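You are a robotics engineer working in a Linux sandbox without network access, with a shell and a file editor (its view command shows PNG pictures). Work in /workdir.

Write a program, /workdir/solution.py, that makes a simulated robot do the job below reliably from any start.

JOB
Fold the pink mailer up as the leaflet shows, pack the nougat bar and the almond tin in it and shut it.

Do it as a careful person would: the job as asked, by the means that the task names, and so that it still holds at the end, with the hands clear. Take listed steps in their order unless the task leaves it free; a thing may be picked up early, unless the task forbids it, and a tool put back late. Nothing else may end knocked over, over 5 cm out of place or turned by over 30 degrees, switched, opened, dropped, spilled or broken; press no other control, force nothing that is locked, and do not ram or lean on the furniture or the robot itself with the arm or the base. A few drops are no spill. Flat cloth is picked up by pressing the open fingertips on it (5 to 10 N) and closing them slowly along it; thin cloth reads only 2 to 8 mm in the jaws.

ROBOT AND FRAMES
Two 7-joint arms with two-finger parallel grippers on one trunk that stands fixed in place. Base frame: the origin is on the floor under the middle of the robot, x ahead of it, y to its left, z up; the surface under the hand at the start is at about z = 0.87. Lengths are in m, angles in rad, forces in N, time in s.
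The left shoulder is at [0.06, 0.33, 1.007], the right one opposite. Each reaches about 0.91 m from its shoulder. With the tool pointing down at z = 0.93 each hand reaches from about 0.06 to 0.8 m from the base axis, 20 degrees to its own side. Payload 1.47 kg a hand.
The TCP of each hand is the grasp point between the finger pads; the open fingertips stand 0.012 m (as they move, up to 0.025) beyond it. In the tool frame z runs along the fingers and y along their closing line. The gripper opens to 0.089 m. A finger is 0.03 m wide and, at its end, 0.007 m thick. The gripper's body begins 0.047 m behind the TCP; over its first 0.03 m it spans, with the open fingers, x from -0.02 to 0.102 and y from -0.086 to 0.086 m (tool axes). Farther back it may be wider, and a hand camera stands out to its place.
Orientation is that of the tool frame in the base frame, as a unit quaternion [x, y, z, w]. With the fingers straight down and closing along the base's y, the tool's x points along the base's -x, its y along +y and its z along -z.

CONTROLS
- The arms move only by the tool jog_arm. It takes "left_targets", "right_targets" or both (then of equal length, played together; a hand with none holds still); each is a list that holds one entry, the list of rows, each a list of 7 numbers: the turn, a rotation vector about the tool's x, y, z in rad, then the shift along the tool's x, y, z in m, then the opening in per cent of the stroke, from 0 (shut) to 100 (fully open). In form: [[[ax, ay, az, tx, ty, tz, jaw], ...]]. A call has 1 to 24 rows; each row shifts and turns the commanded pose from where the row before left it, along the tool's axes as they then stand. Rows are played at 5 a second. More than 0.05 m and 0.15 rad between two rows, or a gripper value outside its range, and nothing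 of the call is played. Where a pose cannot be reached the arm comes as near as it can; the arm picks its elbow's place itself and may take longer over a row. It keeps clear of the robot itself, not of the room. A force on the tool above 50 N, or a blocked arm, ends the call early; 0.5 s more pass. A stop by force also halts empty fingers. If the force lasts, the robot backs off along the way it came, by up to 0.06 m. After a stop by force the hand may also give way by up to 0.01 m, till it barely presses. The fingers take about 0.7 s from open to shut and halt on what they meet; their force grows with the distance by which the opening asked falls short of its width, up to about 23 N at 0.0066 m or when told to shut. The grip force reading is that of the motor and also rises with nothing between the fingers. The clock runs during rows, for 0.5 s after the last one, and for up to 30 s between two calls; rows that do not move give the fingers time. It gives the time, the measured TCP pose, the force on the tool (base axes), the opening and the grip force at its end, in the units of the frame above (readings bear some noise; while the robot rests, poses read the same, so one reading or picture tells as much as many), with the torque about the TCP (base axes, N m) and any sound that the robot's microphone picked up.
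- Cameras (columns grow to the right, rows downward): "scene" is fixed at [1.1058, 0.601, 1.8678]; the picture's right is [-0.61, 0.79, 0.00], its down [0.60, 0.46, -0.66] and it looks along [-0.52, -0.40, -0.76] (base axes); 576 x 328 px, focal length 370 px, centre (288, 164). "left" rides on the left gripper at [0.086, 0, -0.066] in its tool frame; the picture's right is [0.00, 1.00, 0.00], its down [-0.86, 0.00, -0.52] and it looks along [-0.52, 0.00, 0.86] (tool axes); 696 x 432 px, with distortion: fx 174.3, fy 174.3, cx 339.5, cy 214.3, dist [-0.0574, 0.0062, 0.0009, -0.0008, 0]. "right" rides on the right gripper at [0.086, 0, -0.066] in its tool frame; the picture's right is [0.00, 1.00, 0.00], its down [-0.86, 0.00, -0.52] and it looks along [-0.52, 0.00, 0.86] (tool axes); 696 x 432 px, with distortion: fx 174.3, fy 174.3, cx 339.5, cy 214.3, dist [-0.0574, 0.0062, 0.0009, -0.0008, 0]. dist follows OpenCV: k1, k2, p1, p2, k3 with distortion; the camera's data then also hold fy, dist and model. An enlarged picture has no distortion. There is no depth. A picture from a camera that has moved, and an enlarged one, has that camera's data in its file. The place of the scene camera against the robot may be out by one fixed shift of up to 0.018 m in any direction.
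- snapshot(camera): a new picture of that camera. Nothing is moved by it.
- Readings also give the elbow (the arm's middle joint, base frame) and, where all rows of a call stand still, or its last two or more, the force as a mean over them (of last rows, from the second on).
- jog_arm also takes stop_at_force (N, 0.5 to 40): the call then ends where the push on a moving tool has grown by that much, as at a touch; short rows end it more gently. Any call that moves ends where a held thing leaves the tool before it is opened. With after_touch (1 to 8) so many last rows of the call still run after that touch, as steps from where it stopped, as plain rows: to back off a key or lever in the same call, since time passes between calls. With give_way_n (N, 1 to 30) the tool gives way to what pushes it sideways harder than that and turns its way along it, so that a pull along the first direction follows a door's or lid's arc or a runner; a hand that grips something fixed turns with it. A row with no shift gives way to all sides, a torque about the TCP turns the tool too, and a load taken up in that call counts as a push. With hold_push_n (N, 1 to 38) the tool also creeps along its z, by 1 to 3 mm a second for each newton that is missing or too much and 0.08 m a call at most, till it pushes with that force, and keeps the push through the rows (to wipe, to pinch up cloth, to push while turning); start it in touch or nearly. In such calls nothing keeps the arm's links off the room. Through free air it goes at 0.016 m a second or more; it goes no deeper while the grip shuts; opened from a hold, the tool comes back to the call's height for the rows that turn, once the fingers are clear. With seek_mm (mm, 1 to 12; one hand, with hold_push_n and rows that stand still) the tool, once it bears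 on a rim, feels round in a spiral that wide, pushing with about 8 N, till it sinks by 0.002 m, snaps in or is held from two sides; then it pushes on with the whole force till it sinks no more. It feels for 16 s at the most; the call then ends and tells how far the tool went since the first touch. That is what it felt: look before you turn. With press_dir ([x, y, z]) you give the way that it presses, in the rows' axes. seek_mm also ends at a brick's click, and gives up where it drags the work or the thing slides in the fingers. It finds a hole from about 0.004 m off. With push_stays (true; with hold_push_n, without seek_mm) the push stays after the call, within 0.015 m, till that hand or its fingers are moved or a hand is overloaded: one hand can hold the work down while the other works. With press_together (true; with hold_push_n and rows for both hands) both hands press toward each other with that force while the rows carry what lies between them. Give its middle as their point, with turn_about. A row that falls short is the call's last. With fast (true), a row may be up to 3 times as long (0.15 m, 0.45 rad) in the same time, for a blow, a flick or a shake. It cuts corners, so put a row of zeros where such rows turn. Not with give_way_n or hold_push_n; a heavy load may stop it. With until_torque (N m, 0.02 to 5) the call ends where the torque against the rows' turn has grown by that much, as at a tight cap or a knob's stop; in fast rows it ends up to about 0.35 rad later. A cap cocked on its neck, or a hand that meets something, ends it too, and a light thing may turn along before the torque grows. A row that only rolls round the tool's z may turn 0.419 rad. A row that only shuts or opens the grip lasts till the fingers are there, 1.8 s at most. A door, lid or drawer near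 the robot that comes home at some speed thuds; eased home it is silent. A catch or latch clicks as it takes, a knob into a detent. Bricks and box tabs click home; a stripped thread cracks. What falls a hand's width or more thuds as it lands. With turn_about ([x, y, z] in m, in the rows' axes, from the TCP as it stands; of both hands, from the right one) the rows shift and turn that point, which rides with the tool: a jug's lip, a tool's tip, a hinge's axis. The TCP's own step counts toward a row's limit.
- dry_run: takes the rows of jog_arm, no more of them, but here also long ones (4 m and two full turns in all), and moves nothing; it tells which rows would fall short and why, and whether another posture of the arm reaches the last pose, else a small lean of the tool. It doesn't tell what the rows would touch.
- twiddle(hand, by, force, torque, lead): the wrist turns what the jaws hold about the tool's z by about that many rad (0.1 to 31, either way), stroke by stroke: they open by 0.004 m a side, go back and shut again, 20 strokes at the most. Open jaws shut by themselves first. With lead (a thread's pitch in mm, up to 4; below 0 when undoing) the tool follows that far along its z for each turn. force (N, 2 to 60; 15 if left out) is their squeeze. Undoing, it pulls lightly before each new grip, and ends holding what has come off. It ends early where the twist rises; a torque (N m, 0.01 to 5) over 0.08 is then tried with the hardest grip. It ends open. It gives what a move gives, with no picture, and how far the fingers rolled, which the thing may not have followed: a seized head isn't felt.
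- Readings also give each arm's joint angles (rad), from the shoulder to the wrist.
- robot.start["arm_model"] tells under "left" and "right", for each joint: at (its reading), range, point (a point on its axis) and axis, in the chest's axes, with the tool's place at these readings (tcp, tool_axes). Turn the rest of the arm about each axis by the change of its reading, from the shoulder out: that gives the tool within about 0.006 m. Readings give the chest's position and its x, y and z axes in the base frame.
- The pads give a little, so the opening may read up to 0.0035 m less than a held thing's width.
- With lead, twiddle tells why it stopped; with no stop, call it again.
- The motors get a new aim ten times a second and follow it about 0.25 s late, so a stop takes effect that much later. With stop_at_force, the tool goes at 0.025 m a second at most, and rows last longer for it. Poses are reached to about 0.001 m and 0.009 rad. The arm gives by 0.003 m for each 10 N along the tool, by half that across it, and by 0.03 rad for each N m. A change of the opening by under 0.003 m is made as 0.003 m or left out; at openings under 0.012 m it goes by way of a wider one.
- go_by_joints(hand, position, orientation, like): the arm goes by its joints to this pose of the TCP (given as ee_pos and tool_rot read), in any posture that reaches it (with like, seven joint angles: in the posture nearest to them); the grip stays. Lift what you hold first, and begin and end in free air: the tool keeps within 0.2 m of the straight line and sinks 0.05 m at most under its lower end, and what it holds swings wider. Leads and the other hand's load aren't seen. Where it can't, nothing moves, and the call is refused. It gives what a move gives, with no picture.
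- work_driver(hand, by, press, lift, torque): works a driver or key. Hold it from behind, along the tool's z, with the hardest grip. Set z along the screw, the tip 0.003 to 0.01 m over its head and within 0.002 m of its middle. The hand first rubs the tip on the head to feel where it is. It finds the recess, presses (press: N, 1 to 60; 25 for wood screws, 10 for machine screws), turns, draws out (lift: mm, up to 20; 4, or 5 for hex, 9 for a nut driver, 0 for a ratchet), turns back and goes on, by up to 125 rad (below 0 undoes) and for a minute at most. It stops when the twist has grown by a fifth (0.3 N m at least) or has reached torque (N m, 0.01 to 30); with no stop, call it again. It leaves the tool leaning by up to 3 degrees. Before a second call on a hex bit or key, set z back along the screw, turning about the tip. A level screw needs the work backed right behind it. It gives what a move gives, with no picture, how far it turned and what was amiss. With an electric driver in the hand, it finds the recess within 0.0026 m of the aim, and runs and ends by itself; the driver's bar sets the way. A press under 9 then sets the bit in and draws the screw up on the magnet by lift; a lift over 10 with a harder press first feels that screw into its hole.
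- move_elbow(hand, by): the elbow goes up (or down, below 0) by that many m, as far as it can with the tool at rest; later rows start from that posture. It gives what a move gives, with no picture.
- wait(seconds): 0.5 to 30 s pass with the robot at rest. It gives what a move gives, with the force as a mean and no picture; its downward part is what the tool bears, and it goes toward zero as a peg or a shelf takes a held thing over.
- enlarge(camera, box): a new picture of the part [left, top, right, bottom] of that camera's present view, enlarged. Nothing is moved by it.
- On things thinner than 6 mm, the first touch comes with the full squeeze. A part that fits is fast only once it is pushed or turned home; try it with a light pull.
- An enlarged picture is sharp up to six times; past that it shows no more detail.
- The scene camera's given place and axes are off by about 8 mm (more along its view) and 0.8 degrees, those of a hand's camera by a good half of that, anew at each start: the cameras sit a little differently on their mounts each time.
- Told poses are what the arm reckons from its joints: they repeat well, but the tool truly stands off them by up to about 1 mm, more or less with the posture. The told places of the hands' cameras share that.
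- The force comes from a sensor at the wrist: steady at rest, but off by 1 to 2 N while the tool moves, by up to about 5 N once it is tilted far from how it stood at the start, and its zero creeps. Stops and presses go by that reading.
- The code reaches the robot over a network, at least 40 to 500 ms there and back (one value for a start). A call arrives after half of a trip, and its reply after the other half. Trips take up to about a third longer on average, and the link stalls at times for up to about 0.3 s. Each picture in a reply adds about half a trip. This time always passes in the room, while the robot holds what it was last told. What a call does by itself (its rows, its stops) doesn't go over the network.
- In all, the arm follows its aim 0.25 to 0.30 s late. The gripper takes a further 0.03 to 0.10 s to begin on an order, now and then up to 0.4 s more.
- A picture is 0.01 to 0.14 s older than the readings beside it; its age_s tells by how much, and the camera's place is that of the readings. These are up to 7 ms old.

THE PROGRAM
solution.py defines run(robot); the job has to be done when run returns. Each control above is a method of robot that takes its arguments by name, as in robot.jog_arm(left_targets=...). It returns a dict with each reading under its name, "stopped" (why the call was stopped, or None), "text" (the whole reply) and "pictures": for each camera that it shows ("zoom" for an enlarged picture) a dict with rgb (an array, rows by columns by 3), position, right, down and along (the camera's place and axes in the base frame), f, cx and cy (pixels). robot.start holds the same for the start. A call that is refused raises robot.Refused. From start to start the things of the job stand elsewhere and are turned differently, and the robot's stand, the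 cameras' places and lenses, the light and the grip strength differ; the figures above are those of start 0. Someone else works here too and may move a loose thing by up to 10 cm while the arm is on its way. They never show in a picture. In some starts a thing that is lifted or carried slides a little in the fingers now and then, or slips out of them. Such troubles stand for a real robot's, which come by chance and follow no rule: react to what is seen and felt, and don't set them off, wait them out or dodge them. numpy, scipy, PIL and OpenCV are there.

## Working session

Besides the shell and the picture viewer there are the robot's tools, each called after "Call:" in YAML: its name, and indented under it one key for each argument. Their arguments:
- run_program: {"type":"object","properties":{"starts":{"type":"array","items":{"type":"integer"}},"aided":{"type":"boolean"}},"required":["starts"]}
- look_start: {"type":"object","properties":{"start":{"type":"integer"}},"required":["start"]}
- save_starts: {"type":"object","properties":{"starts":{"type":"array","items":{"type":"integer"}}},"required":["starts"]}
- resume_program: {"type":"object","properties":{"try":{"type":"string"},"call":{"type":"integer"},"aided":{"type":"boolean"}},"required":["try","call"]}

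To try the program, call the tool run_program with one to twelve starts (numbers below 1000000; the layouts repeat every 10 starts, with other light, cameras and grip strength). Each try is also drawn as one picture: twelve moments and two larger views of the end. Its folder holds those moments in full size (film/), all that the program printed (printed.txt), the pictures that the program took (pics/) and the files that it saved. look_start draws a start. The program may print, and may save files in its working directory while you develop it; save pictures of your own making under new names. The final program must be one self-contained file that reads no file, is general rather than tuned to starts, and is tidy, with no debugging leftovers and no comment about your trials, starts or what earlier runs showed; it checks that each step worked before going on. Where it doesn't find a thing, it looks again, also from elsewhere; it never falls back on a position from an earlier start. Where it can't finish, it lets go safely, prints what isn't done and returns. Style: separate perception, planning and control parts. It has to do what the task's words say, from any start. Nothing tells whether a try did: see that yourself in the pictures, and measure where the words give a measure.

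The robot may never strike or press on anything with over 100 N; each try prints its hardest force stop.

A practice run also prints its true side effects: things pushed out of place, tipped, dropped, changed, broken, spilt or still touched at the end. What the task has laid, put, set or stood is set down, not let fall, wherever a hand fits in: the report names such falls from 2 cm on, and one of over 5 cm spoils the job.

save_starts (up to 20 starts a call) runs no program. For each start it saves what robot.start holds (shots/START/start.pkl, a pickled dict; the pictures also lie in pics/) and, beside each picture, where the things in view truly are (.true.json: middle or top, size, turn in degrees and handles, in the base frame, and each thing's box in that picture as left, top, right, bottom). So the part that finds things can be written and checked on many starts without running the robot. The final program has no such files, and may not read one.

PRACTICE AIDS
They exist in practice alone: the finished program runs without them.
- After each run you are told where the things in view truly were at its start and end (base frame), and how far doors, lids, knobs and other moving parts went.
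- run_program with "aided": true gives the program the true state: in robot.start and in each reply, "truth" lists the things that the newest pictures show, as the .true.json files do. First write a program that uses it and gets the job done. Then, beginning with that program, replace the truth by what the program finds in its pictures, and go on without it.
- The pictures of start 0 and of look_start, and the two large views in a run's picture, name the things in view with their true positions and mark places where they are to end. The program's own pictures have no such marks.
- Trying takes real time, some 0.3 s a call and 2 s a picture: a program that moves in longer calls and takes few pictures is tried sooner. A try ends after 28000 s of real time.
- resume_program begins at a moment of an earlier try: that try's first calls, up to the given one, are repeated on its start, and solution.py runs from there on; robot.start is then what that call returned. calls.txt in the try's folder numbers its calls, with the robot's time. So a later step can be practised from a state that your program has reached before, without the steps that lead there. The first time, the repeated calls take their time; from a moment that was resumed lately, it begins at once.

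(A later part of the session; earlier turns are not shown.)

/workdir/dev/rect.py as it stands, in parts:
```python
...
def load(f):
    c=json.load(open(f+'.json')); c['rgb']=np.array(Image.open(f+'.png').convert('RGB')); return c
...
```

View /tmp/m.png

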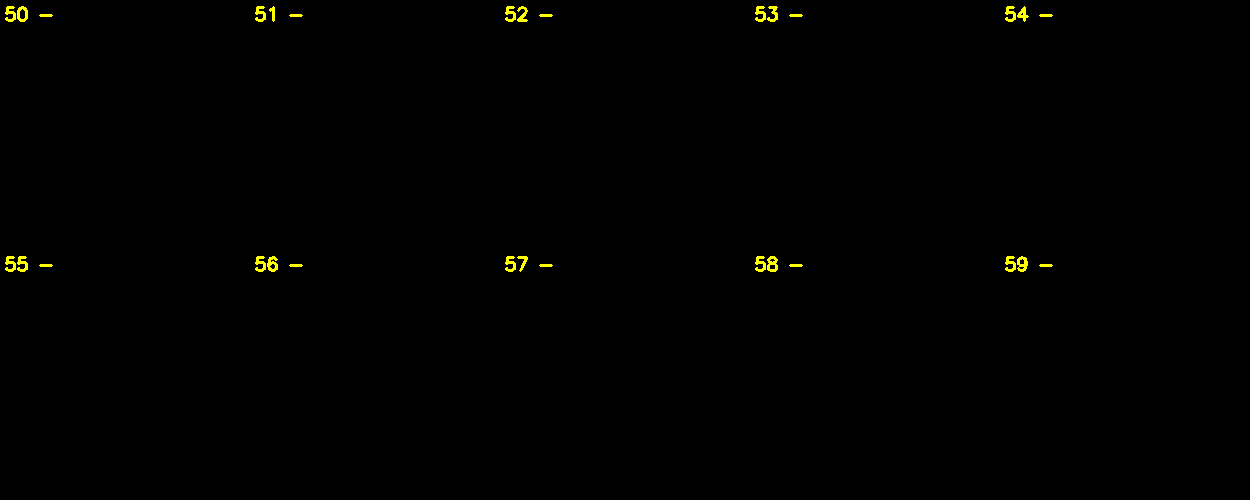

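```bash
cd /workdir; md5sum solution.py dev/sol_060.py; ls -d runs/060* ; for d in runs/060_start*; do echo $d $(ls $d/pics 2>/dev/null | wc -l) $(ls $d/film | wc -l); done; ls runs/060_start57/film; ls runs/060_start57/pics | grep png | tail -50; cat dev/mont.py
```

```text
7fa822faef8d4b19b0d9e10148aaf020  solution.py
7fa822faef8d4b19b0d9e10148aaf020  dev/sol_060.py
runs/060_start50
runs/060_start51
runs/060_start52
runs/060_start53
runs/060_start54
runs/060_start55
runs/060_start56
runs/060_start57
runs/060_start58
runs/060_start59
runs/060_start50 212 12
runs/060_start51 240 12
runs/060_start52 206 12
runs/060_start53 226 12
runs/060_start54 218 12
runs/060_start55 198 12
runs/060_start56 256 12
runs/060_start57 280 12
runs/060_start58 246 12
runs/060_start59 230 12
00_0s.png
01_35s.png
02_70s.png
03_121s.png
04_172s.png
05_246s.png
06_348s.png
07_486s.png
08_647s.png
09_797s.png
10_931s.png
11_1063s.png
381_zoom.png
382_zoom.png
394_zoom.png
396_zoom.png
403_zoom.png
405_zoom.png
409_zoom.png
418_zoom.png
422_zoom.png
426_zoom.png
427_zoom.png
428_right.png
430_zoom.png
434_right.png
436_zoom.png
441_zoom.png
445_zoom.png
446_zoom.png
452_zoom.png
454_zoom.png
455_zoom.png
456_left.png
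457_right.png
459_zoom.png
463_left.png
468_zoom.png
469_zoom.png
470_left.png
473_zoom.png
479_zoom.png
480_zoom.png
481_left.png
483_zoom.png
487_left.png
493_zoom.png
494_zoom.png
495_left.png
497_zoom.png
501_left.png
504_zoom.png
509_zoom.png
511_zoom.png
512_zoom.png
514_zoom.png
517_zoom.png
528_zoom.png
537_zoom.png
553_zoom.png
555_zoom.png
556_zoom.png
import glob, json, sys, cv2, numpy as np
tiles = []
for d in sorted(glob.glob(f'/workdir/runs/{sys.argv[1]}_start*')):
    best = None
    for f in sorted(glob.glob(d + '/pics/*_zoom.json')):
        j = json.load(open(f)); p = np.array(j['position'])
        if 0.38 < p[0] < 0.56 and 0.0 < p[1] < 0.06 and 1.0 < p[2] < 1.09: best = f
    im = cv2.imread(best[:-4] + 'png') if best else np.zeros((10, 10, 3), np.uint8)
    im = cv2.resize(im, (250, 250)); cv2.putText(im, d[-2:] + ' ' + (best[-13:-10] if best else '-'), (4, 20), 0, 0.6, (0, 255, 255), 2); tiles.append(im)
tiles += [np.zeros_like(tiles[0])] * (-len(tiles) % 5)
cv2.imwrite('/tmp/m.png', np.vstack([np.hstack(tiles[i:i + 5]) for i in range(0, len(tiles), 5)]))
```

```bash
cd /workdir; for d in runs/060_start*; do echo "== $d"; cat $d/printed.txt | tail -12; done
```

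```text
== runs/060_start50
pack the almond tin: stopped in row 16 (left hand): the held thing left the tool; the commanded pose is now the measured one
The mailer is folded, packed and shut.
== runs/060_start51
The mailer is folded, packed and shut.
== runs/060_start52
The mailer is folded, packed and shut.
== runs/060_start53
The mailer is folded, packed and shut.
== runs/060_start54
The mailer is folded, packed and shut.
== runs/060_start55
The mailer is folded, packed and shut.
== runs/060_start56
The mailer is folded, packed and shut.
== runs/060_start57
move the bar aside: stopped in row 7 (right hand): the held thing left the tool; the commanded pose is now the measured one
pack the almond tin: stopped in row 9 (left hand): the held thing left the tool; the commanded pose is now the measured one
pack the almond tin: something is in the way of the left hand
pack the almond tin: stopped in row 9 (left hand): the held thing left the tool; the commanded pose is now the measured one
The mailer is folded, packed and shut.
== runs/060_start58
move the bar aside: something is in the way of the right hand
The mailer is folded, packed and shut.
== runs/060_start59
The mailer is folded, packed and shut.
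```

```bash
cd /workdir; python3 - <<'E'
import glob, json, numpy as np
for s in (57,51):
    fs=sorted(glob.glob(f'runs/060_start{s}/pics/*.json'))
    for f in fs[-22:]:
        j=json.load(open(f))
        print(s,f[-14:], list(j.keys()) if f==fs[-1] else '', np.round(j.get('position',[0,0,0]),3), np.round(j.get('along',[0,0,0]),2))
E
grep -n "def pack\|def check_packed\|def shut\|def run\|def look_in" solution.py
```

```text
57 /473_zoom.json  [0.708 0.212 1.055] [-0.52 -0.   -0.86]
57 /479_zoom.json  [0.423 0.138 1.292] [-0.02  0.   -1.  ]
57 /480_zoom.json  [ 0.472 -0.381  1.26 ] [-0.02  0.01 -1.  ]
57 /481_left.json  [0.424 0.138 1.292] [-0.02  0.   -1.  ]
57 /483_zoom.json  [0.722 0.159 1.056] [-0.52 -0.   -0.85]
57 /487_left.json  [0.724 0.16  0.964] [-0.52  0.   -0.85]
57 /493_zoom.json  [0.422 0.139 1.29 ] [-0.02  0.   -1.  ]
57 /494_zoom.json  [ 0.472 -0.381  1.26 ] [-0.02  0.01 -1.  ]
57 /495_left.json  [0.422 0.139 1.29 ] [-0.02  0.   -1.  ]
57 /497_zoom.json  [0.64  0.096 1.058] [-0.52 -0.   -0.86]
57 /501_left.json  [0.64  0.097 0.965] [-0.52 -0.   -0.86]
57 /504_zoom.json  [ 0.472 -0.381  1.26 ] [-0.02  0.01 -1.  ]
57 /509_zoom.json  [ 0.548 -0.067  1.04 ] [-0.51 -0.08 -0.86]
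57 /511_zoom.json  [0.42 0.14 1.29] [-0.02 -0.   -1.  ]
57 /512_zoom.json  [ 0.472 -0.381  1.259] [-0.02  0.01 -1.  ]
57 /514_zoom.json  [ 0.472 -0.381  1.259] [-0.02  0.01 -1.  ]
57 /517_zoom.json  [ 0.471 -0.381  1.26 ] [-0.02  0.01 -1.  ]
57 /528_zoom.json  [ 0.471 -0.38   1.261] [-0.02 -0.   -1.  ]
57 /537_zoom.json  [ 0.471 -0.38   1.26 ] [-0.02 -0.   -1.  ]
57 /553_zoom.json  [ 0.68  -0.07   1.114] [-0.51 -0.08 -0.86]
57 /555_zoom.json  [0.422 0.14  1.29 ] [-0.02 -0.   -1.  ]
57 /556_zoom.json ['position', 'right', 'down', 'along', 'f', 'cx', 'cy', 'age_s'] [ 0.471 -0.38   1.261] [-0.02  0.   -1.  ]
51 /417_zoom.json  [0.423 0.139 1.29 ] [-0.02  0.   -1.  ]
51 /422_zoom.json  [ 0.502 -0.154  1.042] [-0.09  0.51 -0.86]
51 /426_zoom.json  [0.423 0.139 1.29 ] [-0.02  0.   -1.  ]
51 /427_zoom.json  [ 0.471 -0.381  1.26 ] [-0.02 -0.   -1.  ]
51 /433_zoom.json  [ 0.526 -0.151  1.06 ] [-0.08  0.51 -0.86]
51 /435_zoom.json  [0.422 0.139 1.29 ] [-0.02  0.   -1.  ]
51 /436_zoom.json  [ 0.47  -0.381  1.26 ] [-0.02  0.   -1.  ]
51 /437_left.json  [0.423 0.139 1.29 ] [-0.02  0.   -1.  ]
51 438_right.json  [ 0.47  -0.381  1.26 ] [-0.02  0.   -1.  ]
51 /440_zoom.json  [0.668 0.415 1.055] [-0.52 -0.   -0.85]
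51 /444_left.json  [0.669 0.414 0.965] [-0.51 -0.   -0.86]
51 /446_zoom.json  [ 0.47  -0.381  1.26 ] [-0.02  0.   -1.  ]
51 /452_zoom.json  [ 0.545 -0.062  1.039] [-0.51 -0.08 -0.86]
51 /455_zoom.json  [0.422 0.139 1.29 ] [-0.02  0.   -1.  ]
51 /456_zoom.json  [ 0.47  -0.381  1.26 ] [-0.02  0.   -1.  ]
51 /458_zoom.json  [ 0.47  -0.381  1.26 ] [-0.02  0.   -1.  ]
51 /461_zoom.json  [ 0.469 -0.381  1.261] [-0.02  0.   -1.  ]
51 /473_zoom.json  [ 0.471 -0.381  1.26 ] [-0.02 -0.   -1.  ]
51 /481_zoom.json  [ 0.472 -0.38   1.26 ] [-0.02 -0.   -1.  ]
51 /497_zoom.json  [ 0.679 -0.064  1.11 ] [-0.51 -0.09 -0.86]
51 /499_zoom.json  [0.42  0.139 1.291] [-0.02 -0.   -1.  ]
51 /500_zoom.json ['position', 'right', 'down', 'along', 'f', 'cx', 'cy', 'age_s'] [ 0.471 -0.381  1.259] [-0.02 -0.   -1.  ]
1899:    def shut(self):
1938:        def pack(item):
1998:def run(robot):
```

```bash
cd /workdir; cat > dev/mont.py <<'E'
import glob, json, sys, cv2, numpy as np
tiles = []; tiles2 = []
for d in sorted(glob.glob(f'/workdir/runs/{sys.argv[1]}_start*')):
    fs = sorted(glob.glob(d + '/pics/*_zoom.json')); best = None
    for k, f in enumerate(fs):
        j = json.load(open(f)); p = np.array(j['position'])
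        if 0.48 < p[0] < 0.60 and -0.12 < p[1] < 0.0 and 1.0 < p[2] < 1.07: best = k
    for lst, k in ((tiles, best), (tiles2, best + 1)):
        im = cv2.imread(fs[k][:-4] + 'png')
        im = cv2.resize(im, (320, 320)); cv2.putText(im, d[-2:] + ' ' + fs[k][-13:-10], (4, 20), 0, 0.6, (0, 255, 255), 2); lst.append(im)
for lst, name in ((tiles, '/tmp/m.png'), (tiles2, '/tmp/m2.png')):
    cv2.imwrite(name, np.vstack([np.hstack(lst[i:i + 5]) for i in range(0, len(lst), 5)]))
E
python3 dev/mont.py 060; sed -n 1890,1999p solution.py
```

```text
        """One finger brings the lid down while the other bends the flap in behind the front wall."""
        start = straddling_stance(0.0)
        self.hover('right', [moved(start, 50.0 * UP - 70.0 * ALONG), moved(start, 50.0 * UP)])
        self.move('right', [start], speed=0.08)
        self.move('right', [straddling_stance(angle) for angle in steps(0.0, 45.0, 8.0)], speed=0.06, dwell=1)
        self.move('right', [tucking_stance(*angles) for angles in TUCKING], speed=0.025, spin=0.25, dwell=1)
        self.move('right', [tucking_stance(*angles) for angles in ENTERING], speed=0.025, spin=0.25, dwell=1)
        self.move('right', [closing_stance(*entry) for entry in RELEASING], speed=0.025, spin=0.3, dwell=1)

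    def shut(self):
        self.pin()
        if self.flap_is_in():
            above = closing_stance(62.0, 0.0, 64.0)
            self.hover('right', [moved(above, 30.0 * UP - 70.0 * ALONG), above])
        else:
            self.tuck_in()
        self.move('right', [closing_stance(angle, 0.0, 64.0) for angle in (82.0, 88.0, 95.0)], speed=0.03, dwell=6)
        self.hands.ease_off('right', 60.0 * UP)
        self.unpin()
        self.hands.rest(3.0)
        self.glance(*self.placed([front_viewpoint()]))

    def flap_is_in(self):
        return self.lid() > 68.0 and self.angle('tuck') > 80.0

    def is_shut(self):
        return self.flap_is_in() and self.lid() > 89.0 and coverage(self.views, Shape(self.box, self.angles)) > WELL_COVERED

    # --- the order of work

    def programme(self):
        """The leaflet's steps. `outcomes` are the angles at which a step may leave the creases."""
        def bent(crease, least):
            return lambda: self.angle(crease) > least

        def ears(side):
            names = [f'{side} {wall} ear' for wall in WALLS]
            return Step(f'fold in the {side} ears', lambda: self.fold_ears(side), lambda: not self.open_ears(side),
                        [{'back': 83.0, **dict.fromkeys(names, 92.0)}], names)

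        def roll(side):
            return Step(f'roll in and lock the {side} side wall', lambda: self.roll_side(side), lambda: side + ' top' in self.locked,
                        [roll_of(side, 90.0, 90.0, 90.0), roll_of(side, 52.0, 52.0, 66.0), roll_of(side, 42.0, 4.0, 4.0)])

        def wing(side):
            name = side + ' wing'
            return Step(f'fold in the {name}', lambda: self.fold_wing(side), bent(name, 86.0), [{name: 94.0}, {name: 55.0}], [name])

        def pack(item):
            return Step(f'pack the {item.name}', lambda: self.put_in(item), lambda: self.in_tray(item) is not None)

        def caught_wings():
            return [wing('right'), wing('left')] if -15.0 < self.lid() < 15.0 else []

        swing = Step('swing the lid forward', self.swing_lid, lambda: 15.0 < self.lid() < 40.0,
                     [{'lid': 25.0}, {'lid': 0.0}], remedies=caught_wings)
        return [
            Step('move the bar aside', self.park_bar, self.bar_parked),
            Step('slide the blank within reach', self.to_wall_station, self.at_wall_station),
            Step('measure the blank', self.measure_blank, self.calibrated),
            Step('raise the front wall', self.raise_front_wall, bent('front', 76.0),
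                 [{'front': 86.0, **ears_of('front', -11.0)}], ['front']),
            Step('raise the back wall', self.raise_back_wall, bent('back', 78.0),
                 [{'back': 88.0, 'lid': -33.0, **ears_of('back', -34.0)}, {'back': 30.0, 'lid': -5.0}, {'tuck': 0.0}], ['back']),
            ears('right'), ears('left'), roll('left'), roll('right'), wing('right'), wing('left'),
            pack(BAR), Step('draw the bar to the front wall', self.draw_bar, self.bar_in_front), pack(TIN),
            Step('crease the tuck flap', self.crease_tuck, bent('tuck', 52.0), [{'lid': -33.0, 'tuck': 67.0}], ['tuck']),
            swing,
            Step('shut the lid', self.shut, self.is_shut,
                 [{'lid': 91.0, 'tuck': 89.0}, {'lid': 50.0, 'tuck': 56.0}, {'lid': 80.0, 'tuck': 55.0}], ['lid'],
                 remedies=lambda: [] if swing.done() or self.flap_is_in() else [swing]),
        ]

    def achieve(self, step):
        """Does a step till a look shows that it is done. After a failure both hands draw back for a better look."""
        for _ in range(TRIES):
            try:
                step.act()
                self.look(step.outcomes, step.swept)
                if step.done():
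                    return
            except Trouble as trouble:
                print(f'{step.name}: {trouble}')
                self.glances, self.tray_views = [], []
            self.let_go()
            self.look(step.outcomes, step.swept)
            if step.done():
                return
            for remedy in step.remedies():
                self.achieve(remedy)
        raise Trouble(f'{TRIES} tries have failed')

    def work(self):
        programme = self.programme()
        try:
            self.get_ready()
            self.survey()
            self.look()
            while programme:
                self.achieve(programme[0])
                programme.pop(0)
            print('The mailer is folded, packed and shut.')
        except Trouble as trouble:
            print(f'Stopped: {trouble}. Not done: ' + '; '.join(step.name for step in programme) + '.')
            with suppress(Trouble):
                self.let_go()


def run(robot):
    Job(robot).work()
```

View /tmp/m.png

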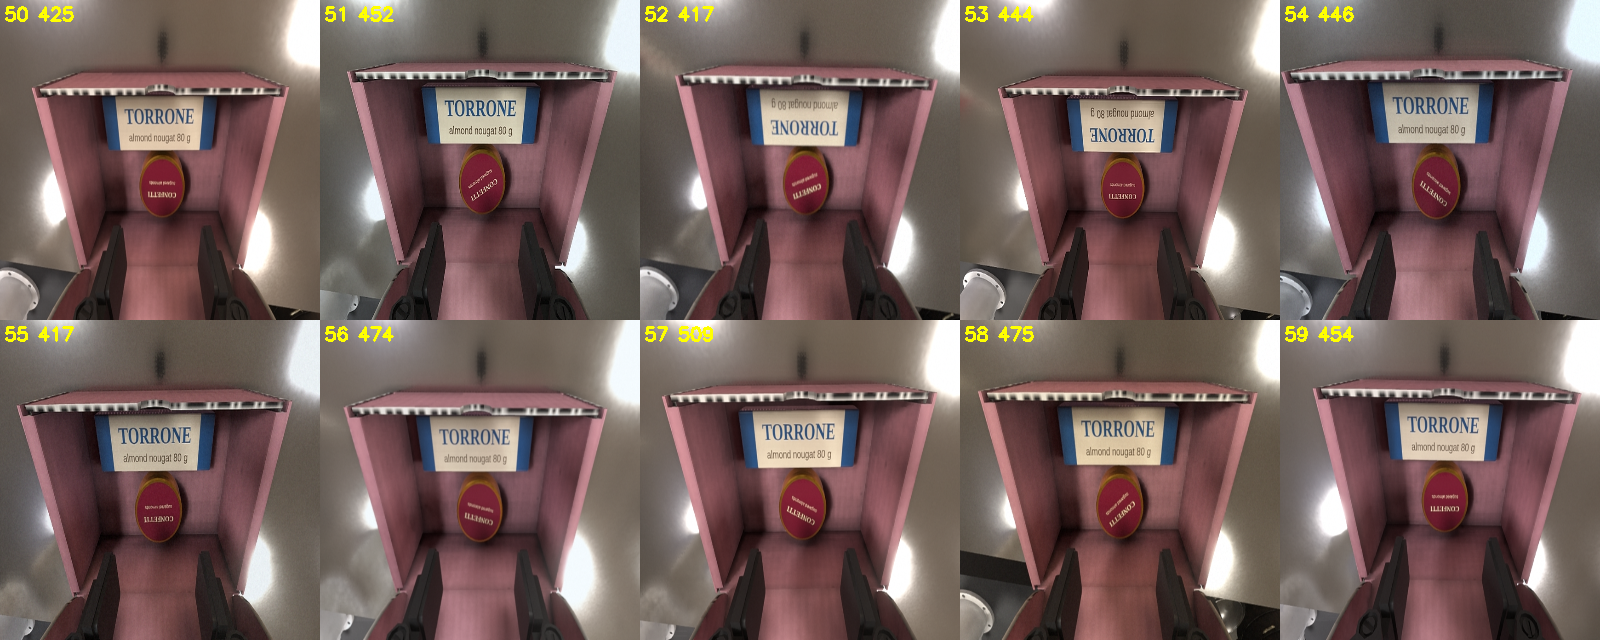

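View /tmp/m2.png

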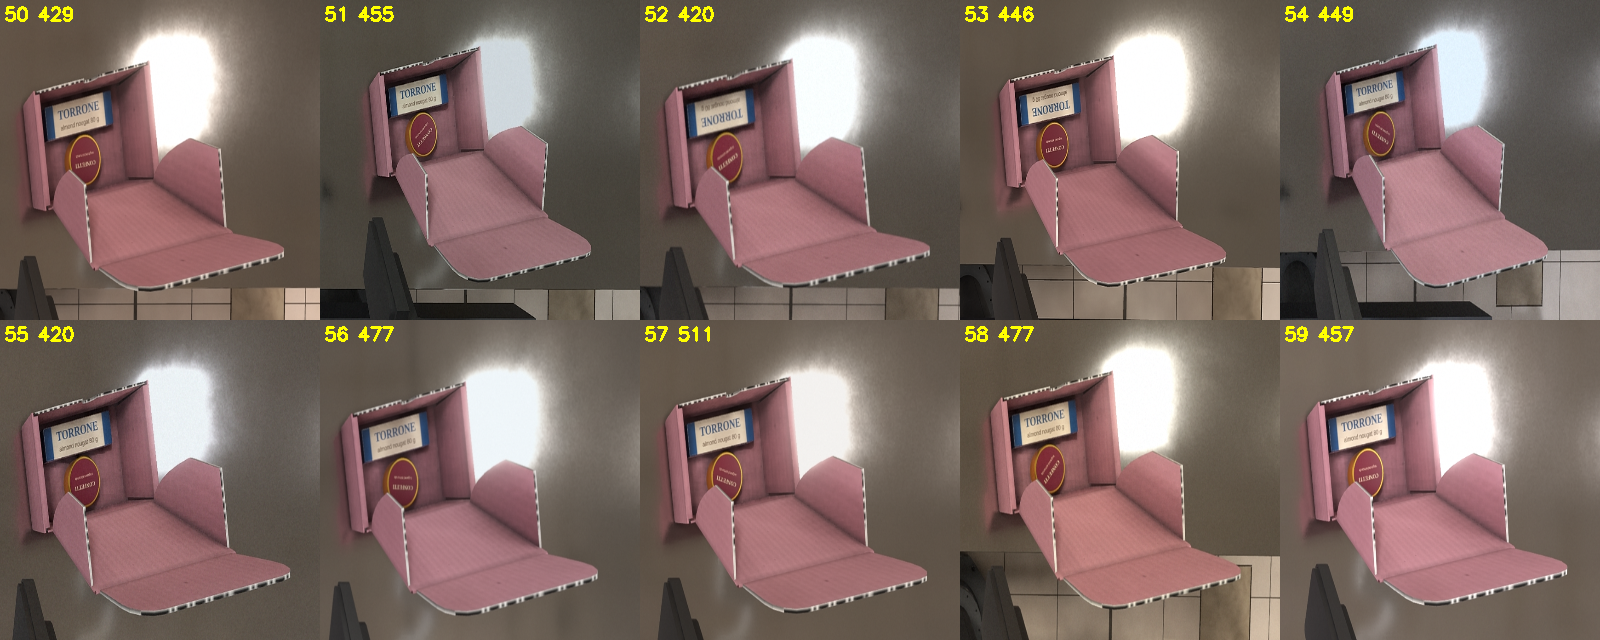

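```bash
cd /workdir; python3 - <<'E'
import glob, cv2, numpy as np
tiles=[]
for d in sorted(glob.glob('runs/060_start*')):
    fs=sorted(glob.glob(d+'/pics/*_zoom.png'))
    im=cv2.resize(cv2.imread(fs[-3]),(320,320)); cv2.putText(im,d[-2:]+' '+fs[-3][-12:-9],(4,20),0,0.6,(0,255,255),2); tiles.append(im)
cv2.imwrite('/tmp/m3.png',np.vstack([np.hstack(tiles[i:i+5]) for i in (0,5)]))
E
python3 -m py_compile solution.py && echo compiled; grep -nE "open\(|imread|imwrite|pickle|truth|np\.load|np\.save|TODO|DEBUG|aided" solution.py; grep -n "print(" solution.py; grep -n "^import\|^from" solution.py
```

```text
compiled
1972:                print(f'{step.name}: {trouble}')
1991:            print('The mailer is folded, packed and shut.')
1993:            print(f'Stopped: {trouble}. Not done: ' + '; '.join(step.name for step in programme) + '.')
10:import re
11:from collections import namedtuple
12:from contextlib import suppress
14:import cv2
15:import numpy as np
16:from scipy.spatial.transform import Rotation
```

View /tmp/m3.png

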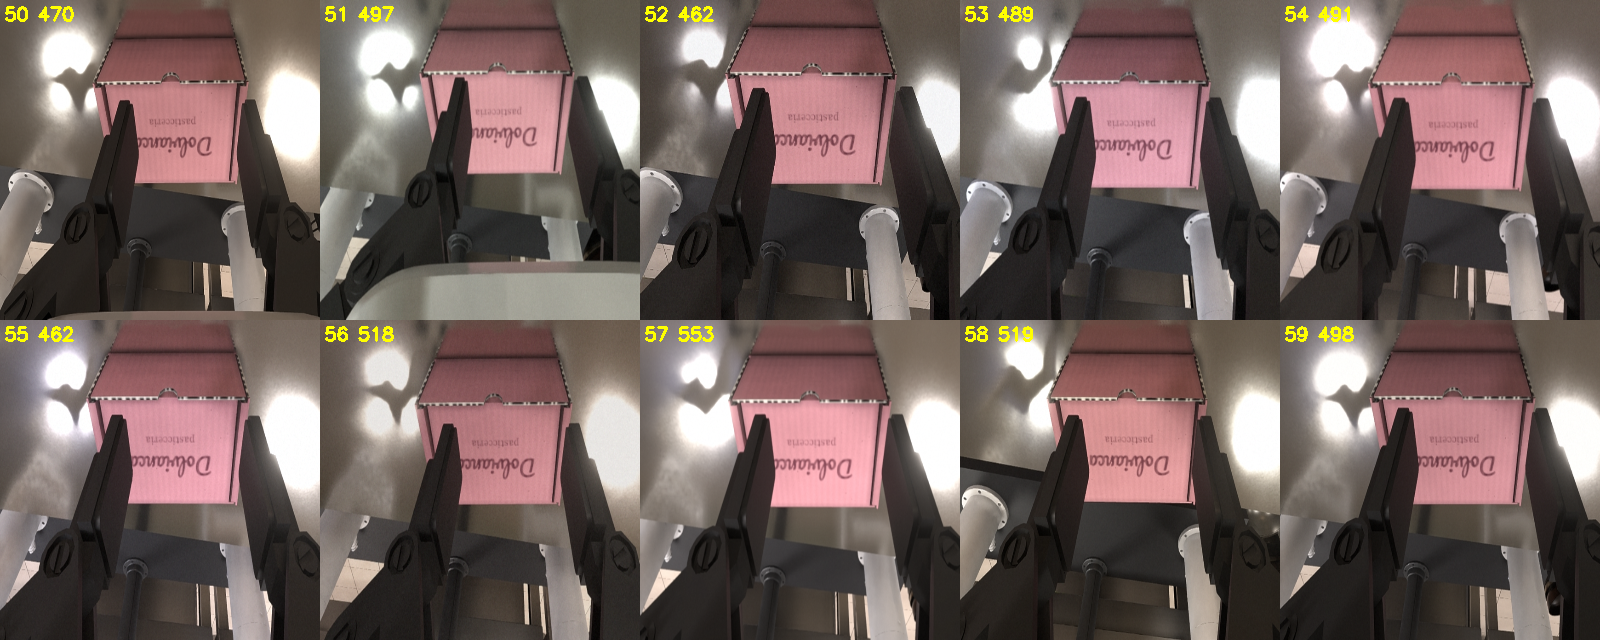

